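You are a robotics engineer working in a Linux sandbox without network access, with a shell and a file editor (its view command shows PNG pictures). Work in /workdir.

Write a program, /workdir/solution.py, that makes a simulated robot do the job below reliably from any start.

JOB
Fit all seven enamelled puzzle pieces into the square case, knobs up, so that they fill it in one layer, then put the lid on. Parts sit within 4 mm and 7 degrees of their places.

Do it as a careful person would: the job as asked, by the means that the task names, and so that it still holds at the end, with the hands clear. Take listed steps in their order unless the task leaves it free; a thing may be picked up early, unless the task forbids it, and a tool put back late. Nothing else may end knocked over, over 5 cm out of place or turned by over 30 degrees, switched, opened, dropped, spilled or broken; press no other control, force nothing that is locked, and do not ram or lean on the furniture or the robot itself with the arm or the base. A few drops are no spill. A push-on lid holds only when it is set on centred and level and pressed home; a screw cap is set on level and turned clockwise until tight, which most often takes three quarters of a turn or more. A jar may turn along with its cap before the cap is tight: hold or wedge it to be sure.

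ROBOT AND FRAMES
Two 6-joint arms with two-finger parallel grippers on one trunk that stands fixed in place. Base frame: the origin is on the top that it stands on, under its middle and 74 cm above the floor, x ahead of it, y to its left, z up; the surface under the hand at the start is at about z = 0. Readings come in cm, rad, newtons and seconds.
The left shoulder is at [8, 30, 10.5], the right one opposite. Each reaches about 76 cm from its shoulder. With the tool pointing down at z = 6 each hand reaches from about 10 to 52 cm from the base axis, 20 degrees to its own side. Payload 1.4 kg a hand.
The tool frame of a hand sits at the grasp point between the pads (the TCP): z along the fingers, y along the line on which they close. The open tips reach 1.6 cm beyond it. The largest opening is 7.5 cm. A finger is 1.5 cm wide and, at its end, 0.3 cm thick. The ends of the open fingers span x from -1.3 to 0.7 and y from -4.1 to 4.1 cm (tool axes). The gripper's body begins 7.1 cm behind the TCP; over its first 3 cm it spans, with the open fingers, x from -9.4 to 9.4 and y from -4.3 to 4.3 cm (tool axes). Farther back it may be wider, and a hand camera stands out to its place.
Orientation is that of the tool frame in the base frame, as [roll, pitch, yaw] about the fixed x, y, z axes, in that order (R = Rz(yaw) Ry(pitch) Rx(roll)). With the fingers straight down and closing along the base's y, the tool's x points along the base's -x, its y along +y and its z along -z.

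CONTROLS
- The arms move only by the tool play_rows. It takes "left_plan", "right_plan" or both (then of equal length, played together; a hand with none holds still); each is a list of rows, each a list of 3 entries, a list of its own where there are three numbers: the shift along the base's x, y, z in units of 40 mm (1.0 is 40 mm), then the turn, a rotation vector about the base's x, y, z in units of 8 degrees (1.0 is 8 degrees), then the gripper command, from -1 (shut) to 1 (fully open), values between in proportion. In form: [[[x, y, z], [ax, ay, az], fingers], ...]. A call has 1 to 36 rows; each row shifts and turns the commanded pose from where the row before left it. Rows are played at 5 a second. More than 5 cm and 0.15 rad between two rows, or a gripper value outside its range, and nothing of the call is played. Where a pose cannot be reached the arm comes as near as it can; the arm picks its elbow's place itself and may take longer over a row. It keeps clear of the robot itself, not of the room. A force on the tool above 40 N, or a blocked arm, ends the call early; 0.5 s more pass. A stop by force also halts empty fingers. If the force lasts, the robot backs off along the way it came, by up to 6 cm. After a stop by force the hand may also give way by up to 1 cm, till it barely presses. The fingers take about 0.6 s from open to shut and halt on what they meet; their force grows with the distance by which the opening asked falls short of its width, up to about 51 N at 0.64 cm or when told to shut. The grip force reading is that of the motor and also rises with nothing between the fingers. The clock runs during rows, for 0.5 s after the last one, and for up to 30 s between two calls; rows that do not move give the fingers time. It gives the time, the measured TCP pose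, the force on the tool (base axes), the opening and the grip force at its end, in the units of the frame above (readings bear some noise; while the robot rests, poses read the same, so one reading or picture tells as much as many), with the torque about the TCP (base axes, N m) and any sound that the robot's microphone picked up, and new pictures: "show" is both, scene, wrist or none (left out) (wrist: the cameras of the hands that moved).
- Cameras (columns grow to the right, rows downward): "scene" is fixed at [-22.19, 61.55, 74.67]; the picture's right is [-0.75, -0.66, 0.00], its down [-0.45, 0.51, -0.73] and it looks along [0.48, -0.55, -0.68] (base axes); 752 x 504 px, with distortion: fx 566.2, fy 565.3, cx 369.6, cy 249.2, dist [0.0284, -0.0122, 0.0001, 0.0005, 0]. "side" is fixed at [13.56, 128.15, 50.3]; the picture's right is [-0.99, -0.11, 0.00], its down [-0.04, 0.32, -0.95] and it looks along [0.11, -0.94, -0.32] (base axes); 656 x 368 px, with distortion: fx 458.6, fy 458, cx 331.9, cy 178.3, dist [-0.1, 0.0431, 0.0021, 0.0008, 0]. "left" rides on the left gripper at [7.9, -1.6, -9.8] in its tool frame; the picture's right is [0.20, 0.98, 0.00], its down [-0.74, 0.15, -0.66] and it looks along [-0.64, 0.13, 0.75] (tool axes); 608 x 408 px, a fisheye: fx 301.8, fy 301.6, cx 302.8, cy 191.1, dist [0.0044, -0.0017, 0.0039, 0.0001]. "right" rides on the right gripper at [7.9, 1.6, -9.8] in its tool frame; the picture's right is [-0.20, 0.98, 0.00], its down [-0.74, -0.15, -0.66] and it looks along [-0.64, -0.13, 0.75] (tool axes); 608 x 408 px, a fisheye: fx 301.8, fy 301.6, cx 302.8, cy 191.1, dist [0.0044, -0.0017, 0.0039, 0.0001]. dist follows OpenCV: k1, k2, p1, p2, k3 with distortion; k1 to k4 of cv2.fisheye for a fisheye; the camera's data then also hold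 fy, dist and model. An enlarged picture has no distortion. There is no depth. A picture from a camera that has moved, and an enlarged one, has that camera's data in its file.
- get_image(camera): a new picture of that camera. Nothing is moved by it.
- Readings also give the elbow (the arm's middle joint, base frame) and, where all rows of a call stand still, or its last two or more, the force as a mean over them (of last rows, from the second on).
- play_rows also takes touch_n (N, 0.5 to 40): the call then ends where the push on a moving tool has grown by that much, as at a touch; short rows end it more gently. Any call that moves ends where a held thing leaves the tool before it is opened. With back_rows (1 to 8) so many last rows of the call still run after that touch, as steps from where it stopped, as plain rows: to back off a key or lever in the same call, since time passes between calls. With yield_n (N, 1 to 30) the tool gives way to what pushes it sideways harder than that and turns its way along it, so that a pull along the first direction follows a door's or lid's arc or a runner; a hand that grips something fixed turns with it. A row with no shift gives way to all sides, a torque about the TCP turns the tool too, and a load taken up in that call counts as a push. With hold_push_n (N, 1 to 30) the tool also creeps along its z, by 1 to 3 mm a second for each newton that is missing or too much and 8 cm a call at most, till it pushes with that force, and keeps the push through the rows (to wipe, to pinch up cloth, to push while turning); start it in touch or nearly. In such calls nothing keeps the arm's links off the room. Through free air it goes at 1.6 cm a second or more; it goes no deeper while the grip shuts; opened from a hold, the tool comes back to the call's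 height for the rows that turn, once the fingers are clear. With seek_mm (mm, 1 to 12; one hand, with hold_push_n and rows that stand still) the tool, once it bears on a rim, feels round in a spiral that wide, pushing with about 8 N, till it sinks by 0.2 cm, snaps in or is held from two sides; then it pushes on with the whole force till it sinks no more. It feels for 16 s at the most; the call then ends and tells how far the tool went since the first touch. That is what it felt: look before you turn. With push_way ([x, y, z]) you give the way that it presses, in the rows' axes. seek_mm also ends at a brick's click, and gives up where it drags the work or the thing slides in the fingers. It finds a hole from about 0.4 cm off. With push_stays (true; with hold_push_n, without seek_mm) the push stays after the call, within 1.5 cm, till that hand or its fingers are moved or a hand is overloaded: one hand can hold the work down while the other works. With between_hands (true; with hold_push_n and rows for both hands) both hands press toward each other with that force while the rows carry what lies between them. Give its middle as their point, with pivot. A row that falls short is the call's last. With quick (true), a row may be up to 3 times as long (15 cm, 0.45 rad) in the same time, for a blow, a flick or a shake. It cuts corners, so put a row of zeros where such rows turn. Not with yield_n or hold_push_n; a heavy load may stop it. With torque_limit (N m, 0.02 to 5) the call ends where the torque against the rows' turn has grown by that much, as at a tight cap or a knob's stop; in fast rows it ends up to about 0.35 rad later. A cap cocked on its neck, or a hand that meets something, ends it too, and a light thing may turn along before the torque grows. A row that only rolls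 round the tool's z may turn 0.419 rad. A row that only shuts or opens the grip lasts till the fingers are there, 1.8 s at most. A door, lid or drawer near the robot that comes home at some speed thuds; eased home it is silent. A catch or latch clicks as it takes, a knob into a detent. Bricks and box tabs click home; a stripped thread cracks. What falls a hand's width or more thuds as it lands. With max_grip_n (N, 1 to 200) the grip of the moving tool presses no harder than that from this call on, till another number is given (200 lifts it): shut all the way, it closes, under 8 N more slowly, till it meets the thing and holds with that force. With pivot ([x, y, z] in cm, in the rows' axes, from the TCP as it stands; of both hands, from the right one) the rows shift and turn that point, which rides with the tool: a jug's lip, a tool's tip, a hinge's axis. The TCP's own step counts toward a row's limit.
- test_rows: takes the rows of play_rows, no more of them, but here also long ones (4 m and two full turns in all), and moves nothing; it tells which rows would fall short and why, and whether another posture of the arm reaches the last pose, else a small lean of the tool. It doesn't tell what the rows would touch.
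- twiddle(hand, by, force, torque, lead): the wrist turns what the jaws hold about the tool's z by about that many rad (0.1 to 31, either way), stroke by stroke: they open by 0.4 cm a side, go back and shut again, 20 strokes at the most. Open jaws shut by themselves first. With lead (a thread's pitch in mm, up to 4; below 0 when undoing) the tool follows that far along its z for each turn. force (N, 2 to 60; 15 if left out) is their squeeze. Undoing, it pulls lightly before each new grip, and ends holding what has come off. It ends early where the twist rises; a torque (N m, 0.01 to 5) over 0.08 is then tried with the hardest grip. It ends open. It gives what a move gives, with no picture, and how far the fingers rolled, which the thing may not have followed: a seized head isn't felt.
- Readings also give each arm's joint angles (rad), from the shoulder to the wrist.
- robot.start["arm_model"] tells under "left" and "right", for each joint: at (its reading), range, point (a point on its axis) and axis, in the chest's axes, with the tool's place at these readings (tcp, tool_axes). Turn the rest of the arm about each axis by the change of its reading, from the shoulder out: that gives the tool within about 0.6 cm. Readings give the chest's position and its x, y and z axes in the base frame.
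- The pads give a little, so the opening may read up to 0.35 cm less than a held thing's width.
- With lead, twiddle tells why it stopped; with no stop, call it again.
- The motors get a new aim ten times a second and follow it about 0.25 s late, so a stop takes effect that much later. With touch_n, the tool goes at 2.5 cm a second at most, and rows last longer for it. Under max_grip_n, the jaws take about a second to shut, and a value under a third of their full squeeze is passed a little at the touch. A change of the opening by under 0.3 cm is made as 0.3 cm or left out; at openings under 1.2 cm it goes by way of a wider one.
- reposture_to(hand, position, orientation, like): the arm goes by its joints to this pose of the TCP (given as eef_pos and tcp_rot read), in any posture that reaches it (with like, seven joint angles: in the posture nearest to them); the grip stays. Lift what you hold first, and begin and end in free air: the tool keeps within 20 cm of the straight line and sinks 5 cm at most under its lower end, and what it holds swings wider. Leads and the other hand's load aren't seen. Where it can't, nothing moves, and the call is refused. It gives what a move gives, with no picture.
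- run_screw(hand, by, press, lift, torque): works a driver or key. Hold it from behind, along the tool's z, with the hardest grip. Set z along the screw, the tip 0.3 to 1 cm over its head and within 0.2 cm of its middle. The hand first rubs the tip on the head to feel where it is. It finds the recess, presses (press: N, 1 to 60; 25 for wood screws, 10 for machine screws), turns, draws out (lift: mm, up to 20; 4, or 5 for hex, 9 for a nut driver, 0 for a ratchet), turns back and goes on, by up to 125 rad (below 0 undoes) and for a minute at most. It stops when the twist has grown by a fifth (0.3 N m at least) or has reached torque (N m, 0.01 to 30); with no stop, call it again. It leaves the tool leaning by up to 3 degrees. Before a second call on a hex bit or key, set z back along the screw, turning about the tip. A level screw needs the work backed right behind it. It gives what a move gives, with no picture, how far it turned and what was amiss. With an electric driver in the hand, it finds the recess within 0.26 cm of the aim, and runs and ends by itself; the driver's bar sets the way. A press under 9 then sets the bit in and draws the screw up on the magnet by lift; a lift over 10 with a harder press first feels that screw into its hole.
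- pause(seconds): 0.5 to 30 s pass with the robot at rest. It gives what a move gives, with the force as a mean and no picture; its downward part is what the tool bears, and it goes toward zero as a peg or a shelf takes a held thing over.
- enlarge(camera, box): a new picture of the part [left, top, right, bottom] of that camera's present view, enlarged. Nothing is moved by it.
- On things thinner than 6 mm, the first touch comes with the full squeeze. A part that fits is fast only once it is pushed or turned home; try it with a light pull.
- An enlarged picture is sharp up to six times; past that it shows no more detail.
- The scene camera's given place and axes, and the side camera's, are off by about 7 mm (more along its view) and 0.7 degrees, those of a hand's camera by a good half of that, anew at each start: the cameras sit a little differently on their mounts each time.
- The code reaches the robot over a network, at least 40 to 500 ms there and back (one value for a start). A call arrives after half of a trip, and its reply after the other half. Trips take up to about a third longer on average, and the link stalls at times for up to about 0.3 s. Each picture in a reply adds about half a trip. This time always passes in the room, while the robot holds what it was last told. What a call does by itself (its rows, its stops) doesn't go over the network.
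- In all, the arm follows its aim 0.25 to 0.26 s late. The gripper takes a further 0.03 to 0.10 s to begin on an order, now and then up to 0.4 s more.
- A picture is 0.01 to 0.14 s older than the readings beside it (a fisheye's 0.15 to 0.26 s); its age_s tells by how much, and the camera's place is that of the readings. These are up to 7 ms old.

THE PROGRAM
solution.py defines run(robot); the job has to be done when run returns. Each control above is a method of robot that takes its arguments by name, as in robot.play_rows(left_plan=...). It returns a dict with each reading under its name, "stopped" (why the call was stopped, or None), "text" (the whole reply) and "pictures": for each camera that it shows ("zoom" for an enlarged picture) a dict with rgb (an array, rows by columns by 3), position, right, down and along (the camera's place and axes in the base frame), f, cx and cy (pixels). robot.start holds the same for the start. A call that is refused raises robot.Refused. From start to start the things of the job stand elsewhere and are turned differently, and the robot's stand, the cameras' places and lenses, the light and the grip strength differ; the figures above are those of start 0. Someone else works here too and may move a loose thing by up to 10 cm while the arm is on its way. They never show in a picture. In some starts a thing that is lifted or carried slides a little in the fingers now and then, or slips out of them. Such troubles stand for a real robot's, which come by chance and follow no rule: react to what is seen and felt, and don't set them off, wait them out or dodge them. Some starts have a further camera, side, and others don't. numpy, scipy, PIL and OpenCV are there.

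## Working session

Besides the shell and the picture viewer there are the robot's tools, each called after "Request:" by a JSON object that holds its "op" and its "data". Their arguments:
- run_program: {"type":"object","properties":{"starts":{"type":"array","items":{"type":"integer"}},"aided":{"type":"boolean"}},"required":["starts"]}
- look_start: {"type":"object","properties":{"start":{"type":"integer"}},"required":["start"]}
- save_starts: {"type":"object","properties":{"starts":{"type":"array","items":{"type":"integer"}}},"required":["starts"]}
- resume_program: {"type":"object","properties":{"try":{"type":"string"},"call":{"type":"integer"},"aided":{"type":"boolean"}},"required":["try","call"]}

Start 0 reads:
time: 0.0
left_eef_pos: [39.81, 29.65, 11.35]
left_tcp_rot: [-3.135, -0.016, 3.142]
left_force: [-0.2, -0.4, -0.7]
left_ft_torque: [-0.04, -0.03, 0.01]
left_width: 7.49
left_gripper_force: 0.0
left_joint angles: [0.007, 0.447, 0.0, 1.325, 1.386, 1.564, 0.007]
left_elbow: [19.4, 29.9, 34.29]
right_eef_pos: [39.74, -29.64, 12.05]
right_tcp_rot: [3.138, -0.033, -3.14]
right_force: [-0.1, 0.7, -0.5]
right_ft_torque: [-0.02, 0.02, -0.03]
right_width: 7.49
right_gripper_force: 0.0
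right_joint angles: [0.007, 0.463, 0.0, 1.279, 1.435, 1.567, 0.007]
right_elbow: [19.8, -29.89, 34.11]
chest position: [-0.01, 0.01, 10.49]
chest axes: [[1.0, 0.0, 0.0], [0.0, 1.0, 0.0], [0.0, 0.0, 1.0]]
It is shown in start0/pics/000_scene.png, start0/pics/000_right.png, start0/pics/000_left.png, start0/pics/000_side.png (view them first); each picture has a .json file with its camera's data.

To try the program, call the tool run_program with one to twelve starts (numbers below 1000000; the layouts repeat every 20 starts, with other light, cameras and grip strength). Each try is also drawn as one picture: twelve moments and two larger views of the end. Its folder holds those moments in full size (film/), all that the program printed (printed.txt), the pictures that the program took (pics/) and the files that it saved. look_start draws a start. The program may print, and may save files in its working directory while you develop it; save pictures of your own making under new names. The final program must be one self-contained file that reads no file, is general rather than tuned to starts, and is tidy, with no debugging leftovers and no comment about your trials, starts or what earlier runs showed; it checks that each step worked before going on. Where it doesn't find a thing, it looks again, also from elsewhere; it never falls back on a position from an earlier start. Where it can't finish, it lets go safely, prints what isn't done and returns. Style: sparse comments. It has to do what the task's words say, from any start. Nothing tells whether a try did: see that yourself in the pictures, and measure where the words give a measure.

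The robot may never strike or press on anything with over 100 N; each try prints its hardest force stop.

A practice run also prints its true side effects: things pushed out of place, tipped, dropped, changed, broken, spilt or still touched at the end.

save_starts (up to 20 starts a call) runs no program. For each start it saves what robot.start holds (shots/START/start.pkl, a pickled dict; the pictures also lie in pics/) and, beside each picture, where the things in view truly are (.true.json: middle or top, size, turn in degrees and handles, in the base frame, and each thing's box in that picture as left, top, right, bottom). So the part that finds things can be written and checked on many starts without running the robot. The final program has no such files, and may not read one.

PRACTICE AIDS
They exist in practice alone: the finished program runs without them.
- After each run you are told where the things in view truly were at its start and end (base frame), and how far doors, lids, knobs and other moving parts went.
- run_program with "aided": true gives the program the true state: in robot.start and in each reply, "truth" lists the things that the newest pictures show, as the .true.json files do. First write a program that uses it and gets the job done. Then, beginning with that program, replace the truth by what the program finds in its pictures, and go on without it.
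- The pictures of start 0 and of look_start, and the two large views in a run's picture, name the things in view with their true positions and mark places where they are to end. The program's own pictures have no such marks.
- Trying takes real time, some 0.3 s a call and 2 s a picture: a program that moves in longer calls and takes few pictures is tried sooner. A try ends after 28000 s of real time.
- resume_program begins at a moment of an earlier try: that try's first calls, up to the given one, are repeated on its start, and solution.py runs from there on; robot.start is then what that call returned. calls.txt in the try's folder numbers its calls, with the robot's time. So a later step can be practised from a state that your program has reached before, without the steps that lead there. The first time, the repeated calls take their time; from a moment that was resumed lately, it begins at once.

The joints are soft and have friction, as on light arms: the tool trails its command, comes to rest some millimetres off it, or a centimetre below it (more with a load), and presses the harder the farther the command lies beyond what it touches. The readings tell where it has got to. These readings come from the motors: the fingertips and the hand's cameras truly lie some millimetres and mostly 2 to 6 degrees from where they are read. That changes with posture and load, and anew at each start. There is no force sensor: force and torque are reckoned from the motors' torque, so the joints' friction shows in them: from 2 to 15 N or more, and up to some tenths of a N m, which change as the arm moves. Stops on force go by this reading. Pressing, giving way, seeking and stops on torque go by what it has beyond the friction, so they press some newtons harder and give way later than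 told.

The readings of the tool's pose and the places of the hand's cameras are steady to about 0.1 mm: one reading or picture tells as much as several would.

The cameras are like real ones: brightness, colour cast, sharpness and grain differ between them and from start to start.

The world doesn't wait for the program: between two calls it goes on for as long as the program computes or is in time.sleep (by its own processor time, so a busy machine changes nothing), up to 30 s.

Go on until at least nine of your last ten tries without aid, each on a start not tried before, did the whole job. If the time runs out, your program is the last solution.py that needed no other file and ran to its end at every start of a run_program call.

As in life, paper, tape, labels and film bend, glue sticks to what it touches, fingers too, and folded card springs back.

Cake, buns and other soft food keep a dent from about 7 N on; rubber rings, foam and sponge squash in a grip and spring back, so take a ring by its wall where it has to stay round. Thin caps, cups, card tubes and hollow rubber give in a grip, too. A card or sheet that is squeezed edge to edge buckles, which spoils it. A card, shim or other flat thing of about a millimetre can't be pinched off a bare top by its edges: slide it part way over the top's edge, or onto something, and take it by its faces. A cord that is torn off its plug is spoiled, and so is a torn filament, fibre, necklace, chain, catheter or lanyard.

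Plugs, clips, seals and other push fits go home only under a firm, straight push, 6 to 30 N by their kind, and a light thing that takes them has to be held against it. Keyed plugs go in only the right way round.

```bash
cd /workdir; ls -laR . | head -50; cat start0/pics/*.json; nproc; free -g; python3 -V
```

```text
.:
total 16
drwxr-xr-x  4 agent agent 4096 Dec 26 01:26 .
drwxr-xr-x 22 root  root  4096 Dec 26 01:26 ..
drwxr-xr-x  2 agent agent 4096 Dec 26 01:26 pics
drwxr-xr-x  3 agent agent 4096 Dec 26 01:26 start0

./pics:
total 8
drwxr-xr-x 2 agent agent 4096 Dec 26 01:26 .
drwxr-xr-x 4 agent agent 4096 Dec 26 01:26 ..

./start0:
total 12
drwxr-xr-x 3 agent agent 4096 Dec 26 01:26 .
drwxr-xr-x 4 agent agent 4096 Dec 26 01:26 ..
drwxr-xr-x 2 agent agent 4096 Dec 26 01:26 pics

./start0/pics:
total 1540
drwxr-xr-x 2 agent agent   4096 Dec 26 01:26 .
drwxr-xr-x 3 agent agent   4096 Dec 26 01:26 ..
-rw-r--r-- 1 agent agent    270 Jan  1  1970 000_left.json
-rw-r--r-- 1 agent agent 375676 Jan  1  1970 000_left.png
-rw-r--r-- 1 agent agent    271 Jan  1  1970 000_right.json
-rw-r--r-- 1 agent agent 336721 Jan  1  1970 000_right.png
-rw-r--r-- 1 agent agent    275 Jan  1  1970 000_scene.json
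-rw-r--r-- 1 agent agent 519658 Jan  1  1970 000_scene.png
-rw-r--r-- 1 agent agent    271 Jan  1  1970 000_side.json
-rw-r--r-- 1 agent agent 314925 Jan  1  1970 000_side.png
{"position": [32.12, 28.14, 21.38], "right": [-0.2028, 0.9792, -0.0035], "down": [0.7487, 0.1574, 0.644], "along": [0.6311, 0.1279, -0.765], "f": 301.8, "cx": 302.8, "cy": 191.1, "fy": 301.6, "dist": [0.0044, -0.0017, 0.0039, 0.0001], "model": "fisheye", "age_s": 0.163}{"position": [32.26, -28.04, 22.04], "right": [0.2016, 0.9795, -0.003], "down": [0.7595, -0.1544, 0.632], "along": [0.6186, -0.1296, -0.775], "f": 301.8, "cx": 302.8, "cy": 191.1, "fy": 301.6, "dist": [0.0044, -0.0017, 0.0039, 0.0001], "model": "fisheye", "age_s": 0.168}{"position": [-22.19, 61.55, 74.67], "right": [-0.7534, -0.6576, 0.0], "down": [-0.4481, 0.5133, -0.7319], "along": [0.4813, -0.5514, -0.6814], "f": 566.2, "cx": 369.6, "cy": 249.2, "fy": 565.3, "dist": [0.0284, -0.0122, 0.0001, 0.0005, 0], "model": "radial", "age_s": 0.079}{"position": [13.56, 128.15, 50.3], "right": [-0.9934, -0.1149, 0.0], "down": [-0.0367, 0.3171, -0.9477], "along": [0.1089, -0.9414, -0.3192], "f": 458.6, "cx": 331.9, "cy": 178.3, "fy": 458.0, "dist": [-0.1, 0.0431, 0.0021, 0.0008, 0], "model": "radial", "age_s": 0.043}2
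               total        used        free      shared  buff/cache   available
Mem:               3           0           3           0           0           3
Swap:              0           0           0
Python 3.13.15
```

View /workdir/start0/pics/000_scene.png

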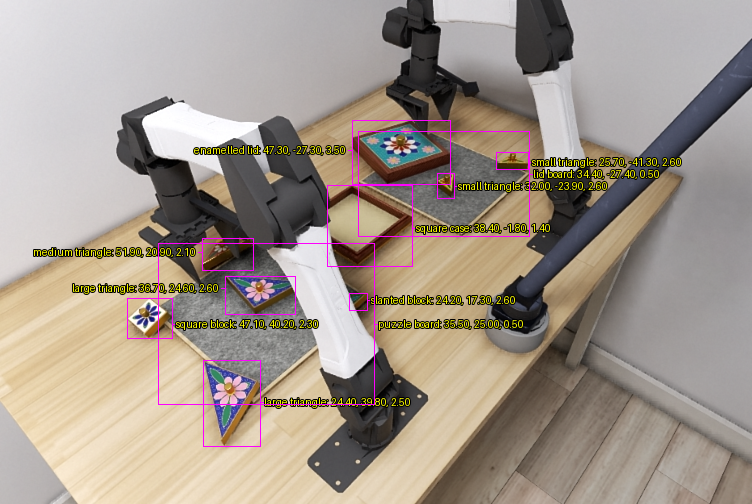

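View /workdir/start0/pics/000_right.png

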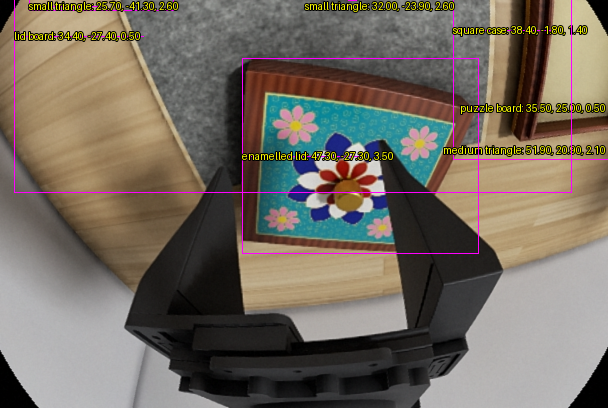

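View /workdir/start0/pics/000_left.png

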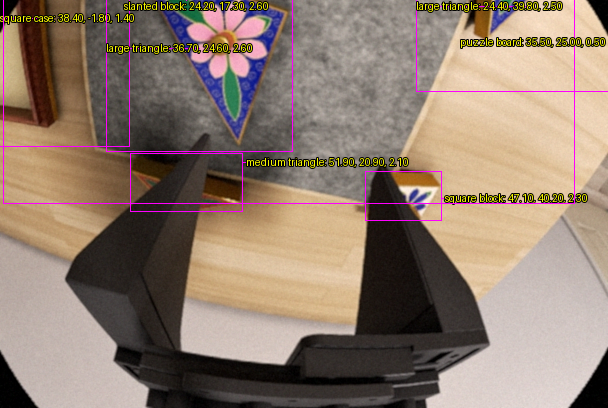

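View /workdir/start0/pics/000_side.png

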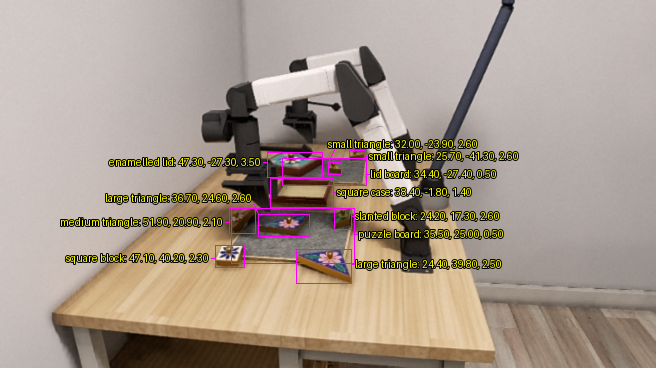

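Request:
{"op": "save_starts", "data": {"starts": [0,1,2,3,4,5,6,7,8,9,10,11,12,13,14,15,16,17,18,19]}}

```text
shots/0: start.pkl, pics/000_scene.true.json, pics/000_right.true.json, pics/000_left.true.json, pics/000_side.true.json
shots/1: start.pkl, pics/000_scene.true.json, pics/000_right.true.json, pics/000_left.true.json, pics/000_side.true.json
shots/2: start.pkl, pics/000_scene.true.json, pics/000_right.true.json, pics/000_left.true.json, pics/000_side.true.json
shots/3: start.pkl, pics/000_scene.true.json, pics/000_right.true.json, pics/000_left.true.json, pics/000_side.true.json
shots/4: start.pkl, pics/000_scene.true.json, pics/000_right.true.json, pics/000_left.true.json, pics/000_side.true.json
shots/5: start.pkl, pics/000_scene.true.json, pics/000_right.true.json, pics/000_left.true.json, pics/000_side.true.json
shots/6: start.pkl, pics/000_scene.true.json, pics/000_right.true.json, pics/000_left.true.json, pics/000_side.true.json
shots/7: start.pkl, pics/000_scene.true.json, pics/000_right.true.json, pics/000_left.true.json, pics/000_side.true.json
shots/8: start.pkl, pics/000_scene.true.json, pics/000_right.true.json, pics/000_left.true.json, pics/000_side.true.json
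shots/9: start.pkl, pics/000_scene.true.json, pics/000_right.true.json, pics/000_left.true.json, pics/000_side.true.json
shots/10: start.pkl, pics/000_scene.true.json, pics/000_right.true.json, pics/000_left.true.json, pics/000_side.true.json
shots/11: start.pkl, pics/000_scene.true.json, pics/000_right.true.json, pics/000_left.true.json, pics/000_side.true.json
shots/12: start.pkl, pics/000_scene.true.json, pics/000_right.true.json, pics/000_left.true.json, pics/000_side.true.json
shots/13: start.pkl, pics/000_scene.true.json, pics/000_right.true.json, pics/000_left.true.json, pics/000_side.true.json
shots/14: start.pkl, pics/000_scene.true.json, pics/000_right.true.json, pics/000_left.true.json, pics/000_side.true.json
shots/15: start.pkl, pics/000_scene.true.json, pics/000_right.true.json, pics/000_left.true.json, pics/000_side.true.json
shots/16: start.pkl, pics/000_scene.true.json, pics/000_right.true.json, pics/000_left.true.json, pics/000_side.true.json
shots/17: start.pkl, pics/000_scene.true.json, pics/000_right.true.json, pics/000_left.true.json, pics/000_side.true.json
shots/18: start.pkl, pics/000_scene.true.json, pics/000_right.true.json, pics/000_left.true.json, pics/000_side.true.json
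shots/19: start.pkl, pics/000_scene.true.json, pics/000_right.true.json, pics/000_left.true.json, pics/000_side.true.json
```

```bash
cd /workdir; ls -R shots/0; cat shots/0/pics/000_scene.true.json; echo; python3 -c "
import pickle
s=pickle.load(open('shots/0/start.pkl','rb'))
for k,v in s.items():
    if k=='pictures':
        for c,p in v.items(): print(c,{a:(b if a!='rgb' else b.shape) for a,b in p.items()})
    else: print(k,':',v)
"; pip list 2>/dev/null
```

```text
shots/0:
pics
start.pkl

shots/0/pics:
000_left.json
000_left.png
000_left.true.json
000_right.json
000_right.png
000_right.true.json
000_scene.json
000_scene.png
000_scene.true.json
000_side.json
000_side.png
000_side.true.json
{"time_s": 0.0, "things": [{"name": "square case", "centre": [38.4, -1.8, 1.4], "size": [16.7, 16.7, 2.8], "yaw": 90.0, "tilt": 0, "foot_top_z": [0.0, 2.8], "box": [327, 185, 412, 266]}, {"name": "large triangle", "centre": [36.7, 24.6, 2.6], "size": [14.1, 7.1, 3.4], "yaw": 36.0, "tilt": 0, "foot_top_z": [0.9, 4.3], "box": [225, 276, 295, 314]}, {"name": "large triangle", "centre": [24.4, 39.8, 2.5], "size": [14.1, 7.1, 3.4], "yaw": 153.0, "tilt": 8, "foot_top_z": [0.0, 5.0], "box": [203, 360, 260, 446]}, {"name": "medium triangle", "centre": [51.9, 20.9, 2.1], "size": [9.9, 4.9, 3.4], "yaw": -106.0, "tilt": 15, "foot_top_z": [-0.9, 5.1], "box": [202, 238, 253, 270]}, {"name": "square block", "centre": [47.1, 40.2, 2.3], "size": [7.0, 7.0, 3.4], "yaw": 138.0, "tilt": 15, "foot_top_z": [-0.7, 5.2], "box": [127, 298, 172, 338]}, {"name": "slanted block", "centre": [24.2, 17.3, 2.6], "size": [10.5, 3.5, 3.4], "yaw": -88.0, "tilt": 0, "foot_top_z": [0.9, 4.3], "box": [349, 293, 367, 310]}, {"name": "small triangle", "centre": [25.7, -41.3, 2.6], "size": [6.9, 3.5, 3.4], "yaw": -140.0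, "tilt": 0, "foot_top_z": [0.9, 4.3], "box": [496, 152, 528, 169]}, {"name": "small triangle", "centre": [32.0, -23.9, 2.6], "size": [6.9, 3.5, 3.4], "yaw": -58.0, "tilt": 0, "foot_top_z": [0.9, 4.3], "box": [437, 173, 454, 198]}, {"name": "enamelled lid", "centre": [47.3, -27.3, 3.5], "size": [16.7, 16.7, 5.1], "yaw": -19.0, "tilt": 0, "foot_top_z": [0.9, 6.0], "box": [352, 120, 450, 184]}, {"name": "puzzle board", "centre": [35.5, 25.0, 0.5], "size": [27.6, 27.6, 0.9], "yaw": -90.0, "tilt": 0, "foot_top_z": [0.0, 0.9], "box": [158, 243, 374, 404]}, {"name": "lid board", "centre": [34.4, -27.4, 0.5], "size": [27.6, 27.6, 0.9], "yaw": -89.0, "tilt": 0, "foot_top_z": [0.0, 0.9], "box": [358, 131, 529, 236]}]}
stopped : None
text : time: 0.0
left_eef_pos: [39.81, 29.65, 11.35]
left_tcp_rot: [-3.135, -0.016, 3.142]
left_force: [-0.2, -0.4, -0.7]
left_ft_torque: [-0.04, -0.03, 0.01]
left_width: 7.49
left_gripper_force: 0.0
left_joint angles: [0.007, 0.447, 0.0, 1.325, 1.386, 1.564, 0.007]
left_elbow: [19.4, 29.9, 34.29]
right_eef_pos: [39.74, -29.64, 12.05]
right_tcp_rot: [3.138, -0.033, -3.14]
right_force: [-0.1, 0.7, -0.5]
right_ft_torque: [-0.02, 0.02, -0.03]
right_width: 7.49
right_gripper_force: 0.0
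right_joint angles: [0.007, 0.463, 0.0, 1.279, 1.435, 1.567, 0.007]
right_elbow: [19.8, -29.89, 34.11]
chest position: [-0.01, 0.01, 10.49]
chest axes: [[1.0, 0.0, 0.0], [0.0, 1.0, 0.0], [0.0, 0.0, 1.0]]
time : 0.0
left_eef_pos : [39.81, 29.65, 11.35]
left_tcp_rot : [-3.135, -0.016, 3.142]
left_force : [-0.2, -0.4, -0.7]
left_ft_torque : [-0.04, -0.03, 0.01]
left_width : 7.49
left_gripper_force : 0.0
left_joint angles : [0.007, 0.447, 0.0, 1.325, 1.386, 1.564, 0.007]
left_elbow : [19.4, 29.9, 34.29]
right_eef_pos : [39.74, -29.64, 12.05]
right_tcp_rot : [3.138, -0.033, -3.14]
right_force : [-0.1, 0.7, -0.5]
right_ft_torque : [-0.02, 0.02, -0.03]
right_width : 7.49
right_gripper_force : 0.0
right_joint angles : [0.007, 0.463, 0.0, 1.279, 1.435, 1.567, 0.007]
right_elbow : [19.8, -29.89, 34.11]
chest position : [-0.01, 0.01, 10.49]
chest axes : [[1.0, 0.0, 0.0], [0.0, 1.0, 0.0], [0.0, 0.0, 1.0]]
scene {'position': array([-22.19,  61.55,  74.67]), 'right': array([-0.7534, -0.6576,  0.    ]), 'down': array([-0.4481,  0.5133, -0.7319]), 'along': array([ 0.4813, -0.5514, -0.6814]), 'f': 566.2, 'cx': 369.6, 'cy': 249.2, 'fy': 565.3, 'dist': array([ 0.0284, -0.0122,  0.0001,  0.0005,  0.    ]), 'model': 'radial', 'age_s': 0.079, 'rgb': (504, 752, 3)}
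right {'position': array([ 32.26, -28.04,  22.04]), 'right': array([ 0.2016,  0.9795, -0.003 ]), 'down': array([ 0.7595, -0.1544,  0.632 ]), 'along': array([ 0.6186, -0.1296, -0.775 ]), 'f': 301.8, 'cx': 302.8, 'cy': 191.1, 'fy': 301.6, 'dist': array([ 0.0044, -0.0017,  0.0039,  0.0001]), 'model': 'fisheye', 'age_s': 0.168, 'rgb': (408, 608, 3)}
left {'position': array([32.12, 28.14, 21.38]), 'right': array([-0.2028,  0.9792, -0.0035]), 'down': array([0.7487, 0.1574, 0.644 ]), 'along': array([ 0.6311,  0.1279, -0.765 ]), 'f': 301.8, 'cx': 302.8, 'cy': 191.1, 'fy': 301.6, 'dist': array([ 0.0044, -0.0017,  0.0039,  0.0001]), 'model': 'fisheye', 'age_s': 0.163, 'rgb': (408, 608, 3)}
side {'position': array([ 13.56, 128.15,  50.3 ]), 'right': array([-0.9934, -0.1149,  0.    ]), 'down': array([-0.0367,  0.3171, -0.9477]), 'along': array([ 0.1089, -0.9414, -0.3192]), 'f': 458.6, 'cx': 331.9, 'cy': 178.3, 'fy': 458.0, 'dist': array([-0.1   ,  0.0431,  0.0021,  0.0008,  0.    ]), 'model': 'radial', 'age_s': 0.043, 'rgb': (368, 656, 3)}
arm_model : {'left': {'at': [0.00646, 0.4468, 0.0, 1.32418, 1.38649, 1.56364, 0.00628], 'range': [[-2.58309, 3.01942], [-1.53589, 2.05949], [0.0, 0.0], [0.03491, 3.05433], [-1.53589, 1.53589], [0.03491, 3.10669], [-2.05949, 2.05949]], 'point': [[6.0, 30.0, -4.09], [8.0, 29.98, 0.0], [8.0, 29.98, 0.0], [19.41, 29.91, 23.81], [44.61, 29.75, 24.82], [48.44, 29.73, 17.36], [44.44, 29.73, 13.89]], 'axis': [[0.0, 0.0, -1.0], [0.0064, 1.0, 0.0], [0.0, 0.0, 0.0], [0.0064, 1.0, 0.0], [0.0064, 1.0, 0.0], [0.9999, -0.0064, -0.016], [0.016, 0.0071, 0.9998]], 'slides': [False, False, False, False, False, False, False], 'tcp': [39.83, 29.64, 0.86], 'tool_axes': [[-0.9999, 0.0002, 0.016], [0.0001, 1.0, -0.0071], [-0.016, -0.0071, -0.9998]]}, 'right': {'at': [0.00768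, 0.46216, 0.0, 1.27845, 1.43379, 1.56696, 0.00663], 'range': [[-2.58309, 3.01942], [-1.53589, 2.05949], [0.0, 0.0], [0.03491, 3.05433], [-1.53589, 1.53589], [0.03491, 3.10669], [-2.05949, 2.05949]], 'point': [[6.0, -30.0, -4.09], [8.0, -29.98, 0.0], [8.0, -29.98, 0.0], [19.77, -29.89, 23.63], [44.93, -29.7, 25.41], [48.64, -29.68, 17.88], [44.57, -29.69, 14.48]], 'axis': [[0.0, 0.0, 1.0], [-0.0076, 1.0, 0.0], [0.0, 0.0, 0.0], [-0.0076, 1.0, 0.0], [-0.0076, 1.0, 0.0], [-0.9994, -0.0076, 0.0329], [-0.0329, 0.0036, -0.9995]], 'slides': [False, False, False, False, False, False, False], 'tcp': [39.74, -29.65, 1.53], 'tool_axes': [[-0.9995, -0.001, 0.0329], [-0.0008, 1.0, 0.0036], [-0.0329, 0.0036, -0.9995]]}}
```

```bash
cd /workdir; python3 -c "
import json,glob
for s in range(20):
    T={}
    for f in sorted(glob.glob(f'shots/{s}/pics/*.true.json')):
        for t in json.load(open(f))['things']:
            T[(t['name'],tuple(t['centre']))]=t
    print('== start',s)
    for k,t in sorted(T.items()):
        print('  ',t['name'],t['centre'],t['size'],t['yaw'],'TILT %s'%t['tilt'] if t['tilt'] else '', {a:b for a,b in t.items() if a not in ('name','centre','size','yaw','tilt','box','foot_top_z')} or '')
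"; python3 -c "
import numpy, scipy, cv2, PIL; print(numpy.__version__, scipy.__version__, cv2.__version__, PIL.__version__)
import importlib
for m in ['matplotlib','sklearn','torch','numba','skimage','mujoco']:
    try: importlib.import_module(m); print(m,'yes')
    except Exception as e: print(m,'no')
"; which gcc g++ cc
```

```text
== start 0
   enamelled lid [47.3, -27.3, 3.5] [16.7, 16.7, 5.1] -19.0  
   large triangle [24.4, 39.8, 2.5] [14.1, 7.1, 3.4] 153.0 TILT 8 
   large triangle [36.7, 24.6, 2.6] [14.1, 7.1, 3.4] 36.0  
   lid board [34.4, -27.4, 0.5] [27.6, 27.6, 0.9] -89.0  
   medium triangle [51.9, 20.9, 2.1] [9.9, 4.9, 3.4] -106.0 TILT 15 
   puzzle board [35.5, 25.0, 0.5] [27.6, 27.6, 0.9] -90.0  
   slanted block [24.2, 17.3, 2.6] [10.5, 3.5, 3.4] -88.0  
   small triangle [25.7, -41.3, 2.6] [6.9, 3.5, 3.4] -140.0  
   small triangle [32.0, -23.9, 2.6] [6.9, 3.5, 3.4] -58.0  
   square block [47.1, 40.2, 2.3] [7.0, 7.0, 3.4] 138.0 TILT 15 
   square case [38.4, -1.8, 1.4] [16.7, 16.7, 2.8] 90.0  
== start 1
   enamelled lid [49.1, -21.5, 3.5] [16.7, 16.7, 5.1] -173.0  
   large triangle [21.5, 34.7, 2.3] [14.1, 7.1, 3.4] 86.0 TILT 10 
   large triangle [38.1, 25.1, 2.6] [14.1, 7.1, 3.4] 32.0  
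   lid board [35.5, -26.0, 0.5] [27.6, 27.6, 0.9] -90.0  
   medium triangle [50.2, 10.7, 2.5] [9.9, 4.9, 3.4] 164.0 TILT 10 
   puzzle board [36.8, 25.6, 0.5] [27.6, 27.6, 0.9] -94.0  
   slanted block [32.1, 13.7, 2.6] [10.5, 3.5, 3.4] -6.0  
   small triangle [31.0, -32.1, 2.6] [6.9, 3.5, 3.4] 124.0  
   small triangle [32.8, -21.9, 2.6] [6.9, 3.5, 3.4] 23.0  
   square block [50.1, 30.8, 2.6] [7.0, 7.0, 3.4] -7.0  
   square case [31.5, -0.8, 1.4] [16.7, 16.7, 2.8] -98.0  
== start 2
   enamelled lid [44.8, -40.5, 3.5] [16.7, 16.7, 5.1] 152.0  
   large triangle [24.8, 27.8, 2.6] [14.1, 7.1, 3.4] -6.0  
   large triangle [36.7, 14.6, 2.6] [14.1, 7.1, 3.4] 36.0  
   lid board [38.0, -34.2, 0.5] [27.6, 27.6, 0.9] -92.0  
   medium triangle [43.7, 4.6, 2.6] [9.9, 4.9, 3.4] -2.0  
   puzzle board [35.5, 15.0, 0.5] [27.6, 27.6, 0.9] -90.0  
   slanted block [24.2, 7.3, 2.6] [10.5, 3.5, 3.4] -88.0  
   small triangle [13.0, -40.5, 1.7] [6.9, 3.5, 3.4] -64.0  
   small triangle [24.4, -30.1, 2.6] [6.9, 3.5, 3.4] 28.0  
   square block [49.5, 30.2, 2.3] [7.0, 7.0, 3.4] -35.0 TILT 14 
   square case [30.1, -9.6, 1.4] [16.7, 16.7, 2.8] -88.0  
== start 3
   enamelled lid [41.3, -32.2, 3.5] [16.7, 16.7, 5.1] 7.0  
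   large triangle [27.4, 40.8, 2.3] [14.1, 7.1, 3.4] 151.0 TILT 11 
   large triangle [37.8, 24.5, 2.6] [14.1, 7.1, 3.4] 38.0  
   lid board [33.1, -27.5, 0.5] [27.6, 27.6, 0.9] -83.0  
   medium triangle [45.1, 14.8, 2.6] [9.9, 4.9, 3.4] 0.0  
   puzzle board [36.5, 24.9, 0.5] [27.6, 27.6, 0.9] -88.0  
   slanted block [25.5, 16.7, 2.6] [10.5, 3.5, 3.4] -86.0  
   small triangle [22.4, -22.0, 2.6] [6.9, 3.5, 3.4] 77.0  
   small triangle [23.2, -39.9, 2.6] [6.9, 3.5, 3.4] -163.0  
   square block [46.2, 35.6, 2.6] [7.0, 7.0, 3.4] -134.0  
   square case [32.1, -1.8, 1.4] [16.7, 16.7, 2.8] -88.0  
== start 4
   enamelled lid [46.5, -57.4, 3.3] [16.7, 16.7, 5.1] -86.0 TILT 4 
   large petal [35.3, 31.1, -33.8] [5.7, 5.3, 6.7] 0.0 TILT 1 
   large triangle [29.0, 19.1, 2.6] [14.1, 7.1, 3.4] 21.0  
   large triangle [36.5, 5.1, 2.6] [14.1, 7.1, 3.4] 39.0  
   lid board [36.7, -49.6, 0.5] [27.6, 27.6, 0.9] -92.0  
   medium triangle [44.0, -4.5, 2.6] [9.9, 4.9, 3.4] 1.0  
   puzzle board [35.2, 5.4, 0.5] [27.6, 27.6, 0.9] -87.0  
   slanted block [24.4, -2.9, 2.6] [10.5, 3.5, 3.4] -85.0  
   small triangle [6.7, -51.2, 1.7] [6.9, 3.5, 3.4] -157.0  
   small triangle [25.4, -61.3, 2.6] [6.9, 3.5, 3.4] -140.0  
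   square block [50.2, 16.3, 2.3] [7.0, 7.0, 3.4] 151.0 TILT 12 
   square case [29.8, -21.1, 1.4] [16.7, 16.7, 2.8] -94.0  
== start 5
   enamelled lid [44.6, -10.8, 3.5] [16.7, 16.7, 5.1] 180.0  
   large triangle [23.0, 52.3, 1.7] [14.1, 7.1, 3.4] -107.0  
   large triangle [37.6, 35.3, 2.6] [14.1, 7.1, 3.4] 39.0  
   lid board [38.1, -15.7, 0.5] [27.6, 27.6, 0.9] -92.0  
   medium triangle [45.1, 25.7, 2.6] [9.9, 4.9, 3.4] 1.0  
   puzzle board [36.3, 35.6, 0.5] [27.6, 27.6, 0.9] -87.0  
   slanted block [25.5, 27.2, 2.6] [10.5, 3.5, 3.4] -85.0  
   small triangle [22.3, -14.1, 2.0] [6.9, 3.5, 3.4] 162.0 TILT 24 
   small triangle [28.3, -31.2, 2.0] [6.9, 3.5, 3.4] 86.0 TILT 23 
   square block [50.7, 44.4, 2.4] [7.0, 7.0, 3.4] 80.0 TILT 13 
   square case [43.3, 9.6, 1.4] [16.7, 16.7, 2.8] -96.0  
== start 6
   enamelled lid [43.2, -28.1, 3.5] [16.7, 16.7, 5.1] -103.0  
   large triangle [22.6, 42.1, 2.6] [14.1, 7.1, 3.4] 104.0  
   large triangle [42.9, 30.3, 2.6] [14.1, 7.1, 3.4] -13.0  
   lid board [34.5, -24.6, 0.5] [27.6, 27.6, 0.9] -98.0  
   medium triangle [39.5, 20.4, 2.6] [9.9, 4.9, 3.4] -1.0  
   puzzle board [35.7, 30.5, 0.5] [27.6, 27.6, 0.9] -91.0  
   slanted block [34.1, 45.2, 2.5] [10.5, 3.5, 3.4] 77.0 TILT 10 
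   small triangle [21.0, -33.7, 2.6] [6.9, 3.5, 3.4] 24.0  
   small triangle [24.7, -17.2, 2.6] [6.9, 3.5, 3.4] -98.0  
   square block [43.9, 45.6, 2.3] [7.0, 7.0, 3.4] 115.0 TILT 13 
   square case [36.8, 4.6, 1.4] [16.7, 16.7, 2.8] -165.0  
== start 7
   enamelled lid [36.9, -10.9, 3.5] [16.7, 16.7, 5.1] -81.0  
   large petal [25.3, 62.5, -33.8] [5.7, 5.3, 6.7] 0.0 TILT 1 
   large triangle [11.8, 60.8, 2.3] [14.1, 7.1, 3.4] -159.0 TILT 11 
   large triangle [26.7, 44.6, 2.6] [14.1, 7.1, 3.4] 36.0  
   lid board [29.6, -11.7, 0.5] [27.6, 27.6, 0.9] -81.0  
   medium triangle [33.7, 34.6, 2.6] [9.9, 4.9, 3.4] -2.0  
   puzzle board [25.5, 45.0, 0.5] [27.6, 27.6, 0.9] -90.0  
   slanted block [14.2, 37.3, 2.6] [10.5, 3.5, 3.4] -88.0  
   small triangle [0.4, -13.5, 1.7] [6.9, 3.5, 3.4] 140.0  
   small triangle [20.3, -14.7, 2.6] [6.9, 3.5, 3.4] 48.0  
   square block [40.7, 54.5, 2.3] [7.0, 7.0, 3.4] 10.0 TILT 12 
   square case [27.8, 20.3, 1.4] [16.7, 16.7, 2.8] -95.0  
== start 8
   enamelled lid [46.9, -13.6, 3.5] [16.7, 16.7, 5.1] 153.0  
   large triangle [23.3, 60.4, 2.3] [14.1, 7.1, 3.4] -5.0 TILT 11 
   large triangle [39.5, 51.3, 2.6] [14.1, 7.1, 3.4] 101.0  
   lid board [38.7, -13.0, 0.5] [27.6, 27.6, 0.9] -87.0  
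   medium triangle [44.5, 34.2, 2.6] [9.9, 4.9, 3.4] -3.0  
   puzzle board [36.4, 44.7, 0.5] [27.6, 27.6, 0.9] -91.0  
   slanted block [25.0, 37.1, 2.6] [10.5, 3.5, 3.4] -89.0  
   small triangle [9.1, -12.2, 1.7] [6.9, 3.5, 3.4] -147.0  
   small triangle [26.7, -12.5, 2.6] [6.9, 3.5, 3.4] -163.0  
   square block [50.9, 58.3, 2.5] [7.0, 7.0, 3.4] 115.0 TILT 17 
   square case [36.4, 19.2, 1.4] [16.7, 16.7, 2.8] 13.0  
== start 9
   enamelled lid [45.2, -7.5, 3.5] [16.7, 16.7, 5.1] -95.0  
   large triangle [20.2, 60.4, 2.2] [14.1, 7.1, 3.4] -29.0 TILT 12 
   large triangle [46.8, 43.2, 2.6] [14.1, 7.1, 3.4] -176.0  
   lid board [37.6, -7.3, 0.5] [27.6, 27.6, 0.9] -92.0  
   medium triangle [44.9, 35.4, 2.6] [9.9, 4.9, 3.4] 0.0  
   puzzle board [36.2, 45.4, 0.5] [27.6, 27.6, 0.9] -88.0  
   slanted block [25.3, 37.2, 2.6] [10.5, 3.5, 3.4] -86.0  
   small triangle [10.4, -4.9, 1.7] [6.9, 3.5, 3.4] -129.0  
   small triangle [31.7, -2.0, 2.6] [6.9, 3.5, 3.4] 119.0  
   square block [36.7, 58.0, 2.6] [7.0, 7.0, 3.4] -90.0  
   square case [33.1, 18.7, 1.4] [16.7, 16.7, 2.8] -92.0  
== start 10
   enamelled lid [38.0, -38.0, 3.5] [16.7, 16.7, 5.1] -21.0  
   large triangle [18.6, 32.9, 2.1] [14.1, 7.1, 3.4] 114.0 TILT 9 
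   large triangle [36.9, 25.5, 2.6] [14.1, 7.1, 3.4] 148.0  
   lid board [37.5, -27.9, 0.5] [27.6, 27.6, 0.9] -83.0  
   medium triangle [40.8, 13.1, 2.6] [9.9, 4.9, 3.4] 175.0  
   puzzle board [35.5, 25.0, 0.5] [27.6, 27.6, 0.9] -90.0  
   slanted block [24.2, 17.3, 2.6] [10.5, 3.5, 3.4] -88.0  
   small triangle [18.0, -38.1, 1.7] [6.9, 3.5, 3.4] 84.0  
   small triangle [31.8, -21.2, 2.6] [6.9, 3.5, 3.4] 96.0  
   square block [41.7, 39.8, 2.4] [7.0, 7.0, 3.4] -143.0 TILT 17 
   square case [36.6, -1.1, 1.4] [16.7, 16.7, 2.8] -89.0  
== start 11
   enamelled lid [39.1, -42.4, 3.5] [16.7, 16.7, 5.1] -170.0  
   large triangle [20.8, 19.0, 2.5] [14.1, 7.1, 3.4] -21.0 TILT 6 
   large triangle [35.1, 12.7, 2.6] [14.1, 7.1, 3.4] 88.0  
   lid board [34.7, -46.7, 0.5] [27.6, 27.6, 0.9] -94.0  
   medium triangle [50.7, -0.5, 2.3] [9.9, 4.9, 3.4] 94.0 TILT 17 
   puzzle board [35.5, 5.0, 0.5] [27.6, 27.6, 0.9] -90.0  
   slanted block [24.2, -2.7, 2.6] [10.5, 3.5, 3.4] -88.0  
   small triangle [8.9, -55.3, 1.7] [6.9, 3.5, 3.4] -123.0  
   small triangle [21.8, -39.7, 2.6] [6.9, 3.5, 3.4] 176.0  
   square block [50.7, 14.6, 2.4] [7.0, 7.0, 3.4] 0.0 TILT 12 
   square case [43.1, -20.1, 1.4] [16.7, 16.7, 2.8] 172.0  
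== start 12
   enamelled lid [47.3, -32.8, 3.5] [16.7, 16.7, 5.1] -78.0  
   large triangle [19.3, 23.2, 2.4] [14.1, 7.1, 3.4] -15.0 TILT 5 
   large triangle [36.7, 14.6, 2.6] [14.1, 7.1, 3.4] 36.0  
   lid board [42.5, -39.6, 0.5] [27.6, 27.6, 0.9] -76.0  
   medium triangle [47.2, 0.8, 2.6] [9.9, 4.9, 3.4] -88.0 TILT 11 
   puzzle board [35.5, 15.0, 0.5] [27.6, 27.6, 0.9] -90.0  
   slanted block [24.2, 7.3, 2.6] [10.5, 3.5, 3.4] -88.0  
   small triangle [20.1, -51.8, 1.7] [6.9, 3.5, 3.4] 65.0  
   small triangle [27.1, -36.8, 2.5] [6.9, 3.5, 3.4] -43.0 TILT 17 
   square block [39.4, 28.4, 2.6] [7.0, 7.0, 3.4] 35.0  
   square case [30.1, -9.7, 1.4] [16.7, 16.7, 2.8] -89.0  
== start 13
   enamelled lid [42.0, -39.3, 3.5] [16.7, 16.7, 5.1] 81.0  
   large triangle [23.3, 30.3, 2.6] [14.1, 7.1, 3.4] 62.0  
   large triangle [39.5, 19.5, 2.6] [14.1, 7.1, 3.4] 38.0  
   lid board [39.5, -36.0, 0.5] [27.6, 27.6, 0.9] -88.0  
   medium triangle [46.9, 9.8, 2.6] [9.9, 4.9, 3.4] 0.0  
   puzzle board [38.3, 19.9, 0.5] [27.6, 27.6, 0.9] -88.0  
   slanted block [27.3, 11.8, 2.6] [10.5, 3.5, 3.4] -86.0  
   small triangle [25.3, -41.5, 2.5] [6.9, 3.5, 3.4] -10.0 TILT 15 
   small triangle [28.6, -30.4, 2.6] [6.9, 3.5, 3.4] -88.0  
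   square block [39.6, 35.5, 2.3] [7.0, 7.0, 3.4] -100.0 TILT 11 
   square case [31.0, -6.3, 1.4] [16.7, 16.7, 2.8] -3.0  
== start 14
   enamelled lid [42.4, -27.5, 3.5] [16.7, 16.7, 5.1] -86.0  
   large triangle [18.5, 38.8, 2.0] [14.1, 7.1, 3.4] 81.0 TILT 8 
   large triangle [39.8, 21.3, 2.6] [14.1, 7.1, 3.4] -13.0  
   lid board [32.9, -32.4, 0.5] [27.6, 27.6, 0.9] -84.0  
   medium triangle [43.4, 8.8, 2.6] [9.9, 4.9, 3.4] 91.0  
   puzzle board [30.5, 20.0, 0.5] [27.6, 27.6, 0.9] -90.0  
   slanted block [19.2, 12.3, 2.6] [10.5, 3.5, 3.4] -88.0  
   small triangle [23.8, -30.0, 2.6] [6.9, 3.5, 3.4] 63.0  
   small triangle [25.9, -42.3, 2.6] [6.9, 3.5, 3.4] 95.0  
   square block [36.9, 32.8, 2.6] [7.0, 7.0, 3.4] -11.0  
   square case [23.2, -5.5, 1.4] [16.7, 16.7, 2.8] -1.0  
== start 15
   enamelled lid [49.8, -57.0, 3.3] [16.7, 16.7, 5.1] -170.0 TILT 4 
   large triangle [23.8, 21.6, 2.2] [14.1, 7.1, 3.4] -61.0 TILT 8 
   large triangle [44.5, 8.9, 2.6] [14.1, 7.1, 3.4] -173.0  
   lid board [38.8, -50.9, 0.5] [27.6, 27.6, 0.9] -84.0  
   medium triangle [41.8, -2.4, 2.6] [9.9, 4.9, 3.4] -22.0  
   puzzle board [35.5, 5.0, 0.5] [27.6, 27.6, 0.9] -90.0  
   slanted block [24.2, -2.7, 2.6] [10.5, 3.5, 3.4] -88.0  
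   small triangle [9.9, -49.2, 1.7] [6.9, 3.5, 3.4] -157.0  
   small triangle [26.7, -50.6, 2.6] [6.9, 3.5, 3.4] -54.0  
   square block [45.2, 20.2, 2.3] [7.0, 7.0, 3.4] -73.0 TILT 12 
   square case [31.8, -20.8, 1.4] [16.7, 16.7, 2.8] -89.0  
== start 16
   enamelled lid [50.9, -46.4, 3.4] [16.7, 16.7, 5.1] 33.0 TILT 4 
   large petal [35.3, 32.5, -33.8] [5.7, 5.3, 6.7] 0.0 TILT 1 
   large petal [45.3, 32.5, -33.8] [5.7, 5.3, 6.7] 0.0 TILT 1 
   large triangle [15.3, 13.1, 1.7] [14.1, 7.1, 3.4] 75.0  
   large triangle [38.9, 13.2, 2.6] [14.1, 7.1, 3.4] -122.0  
   lid board [39.3, -39.5, 0.5] [27.6, 27.6, 0.9] -97.0  
   medium triangle [47.7, 1.6, 2.6] [9.9, 4.9, 3.4] -177.0  
   puzzle board [39.6, 13.9, 0.5] [27.6, 27.6, 0.9] -88.0  
   slanted block [28.6, 5.9, 2.6] [10.5, 3.5, 3.4] -86.0  
   small triangle [23.4, -50.4, 2.5] [6.9, 3.5, 3.4] 174.0 TILT 16 
   small triangle [25.9, -33.0, 2.6] [6.9, 3.5, 3.4] 147.0  
   square block [50.9, 18.8, 2.6] [7.0, 7.0, 3.4] -178.0  
   square case [30.7, -11.0, 1.4] [16.7, 16.7, 2.8] -92.0  
== start 17
   enamelled lid [44.3, -30.8, 3.5] [16.7, 16.7, 5.1] 83.0  
   large triangle [32.0, 33.6, 2.3] [14.1, 7.1, 3.4] -103.0 TILT 5 
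   large triangle [37.4, 15.3, 2.6] [14.1, 7.1, 3.4] 27.0  
   lid board [39.3, -37.0, 0.5] [27.6, 27.6, 0.9] -99.0  
   medium triangle [42.7, 4.4, 2.6] [9.9, 4.9, 3.4] -11.0  
   puzzle board [36.3, 15.9, 0.5] [27.6, 27.6, 0.9] -99.0  
   slanted block [27.9, 4.9, 2.6] [10.5, 3.5, 3.4] -8.0  
   small triangle [24.4, -50.1, 2.4] [6.9, 3.5, 3.4] 43.0 TILT 12 
   small triangle [28.0, -30.9, 2.6] [6.9, 3.5, 3.4] 23.0  
   square block [50.4, 29.1, 2.3] [7.0, 7.0, 3.4] -98.0 TILT 11 
   square case [33.5, -10.5, 1.4] [16.7, 16.7, 2.8] -90.0  
== start 18
   enamelled lid [47.4, -31.6, 3.5] [16.7, 16.7, 5.1] 158.0  
   large triangle [25.7, 28.6, 2.6] [14.1, 7.1, 3.4] -18.0  
   large triangle [36.7, 14.6, 2.6] [14.1, 7.1, 3.4] 36.0  
   lid board [36.8, -37.1, 0.5] [27.6, 27.6, 0.9] -85.0  
   medium triangle [41.6, 2.1, 2.6] [9.9, 4.9, 3.4] -2.0  
   puzzle board [35.5, 15.0, 0.5] [27.6, 27.6, 0.9] -90.0  
   slanted block [24.2, 7.3, 2.6] [10.5, 3.5, 3.4] -88.0  
   small triangle [26.7, -30.9, 2.6] [6.9, 3.5, 3.4] 10.0  
   small triangle [28.2, -41.2, 2.6] [6.9, 3.5, 3.4] -31.0  
   square block [51.2, 25.8, 2.3] [7.0, 7.0, 3.4] -23.0 TILT 11 
   square case [33.5, -10.5, 1.4] [16.7, 16.7, 2.8] -90.0  
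== start 19
   enamelled lid [49.8, -40.0, 3.5] [16.7, 16.7, 5.1] 110.0  
   large triangle [27.0, 36.7, 2.2] [14.1, 7.1, 3.4] -153.0 TILT 9 
   large triangle [38.0, 20.4, 2.6] [14.1, 7.1, 3.4] 40.0  
   lid board [37.4, -33.7, 0.5] [27.6, 27.6, 0.9] -97.0  
   medium triangle [45.4, 5.9, 2.2] [9.9, 4.9, 3.4] -142.0 TILT 17 
   puzzle board [36.7, 20.8, 0.5] [27.6, 27.6, 0.9] -86.0  
   slanted block [25.9, 12.3, 2.6] [10.5, 3.5, 3.4] -84.0  
   small triangle [26.2, -43.6, 2.6] [6.9, 3.5, 3.4] 113.0  
   small triangle [31.2, -35.1, 2.6] [6.9, 3.5, 3.4] -85.0  
   square block [49.6, 24.9, 2.6] [7.0, 7.0, 3.4] -3.0  
   square case [25.8, -5.5, 1.4] [16.7, 16.7, 2.8] 167.0  
2.3.5 1.16.1 4.12.0 12.3.0
matplotlib no
sklearn no
torch no
numba no
skimage no
mujoco yeswhich: no gcc in (/usr/local/sbin:/usr/local/bin:/usr/sbin:/usr/bin:/sbin:/bin)
which: no g++ in (/usr/local/sbin:/usr/local/bin:/usr/sbin:/usr/bin:/sbin:/bin)
which: no cc in (/usr/local/sbin:/usr/local/bin:/usr/sbin:/usr/bin:/sbin:/bin)
```

```bash
cd /workdir; python3 -c "
import cv2,numpy as np
for k in range(4):
    ims=[cv2.imread(f'shots/{s}/pics/000_scene.png') for s in range(k*5,k*5+5)]
    print([i.shape for i in ims])
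ims=[cv2.resize(cv2.imread(f'shots/{s}/pics/000_scene.png'),(640,430),interpolation=cv2.INTER_AREA) for s in range(20)]
for k in range(2):
    sub=ims[1+k*9:1+k*9+9]
    cv2.imwrite(f'/tmp/m{k}.jpg',np.vstack([np.hstack(sub[i*3:i*3+3]) for i in range(3)]),[1,92])
"
```

```text
[(504, 752, 3), (504, 752, 3), (504, 752, 3), (504, 752, 3), (504, 752, 3)]
[(504, 752, 3), (504, 752, 3), (504, 752, 3), (504, 752, 3), (504, 752, 3)]
[(504, 752, 3), (504, 752, 3), (504, 752, 3), (504, 752, 3), (504, 752, 3)]
[(504, 752, 3), (504, 752, 3), (504, 752, 3), (504, 752, 3), (504, 752, 3)]
```

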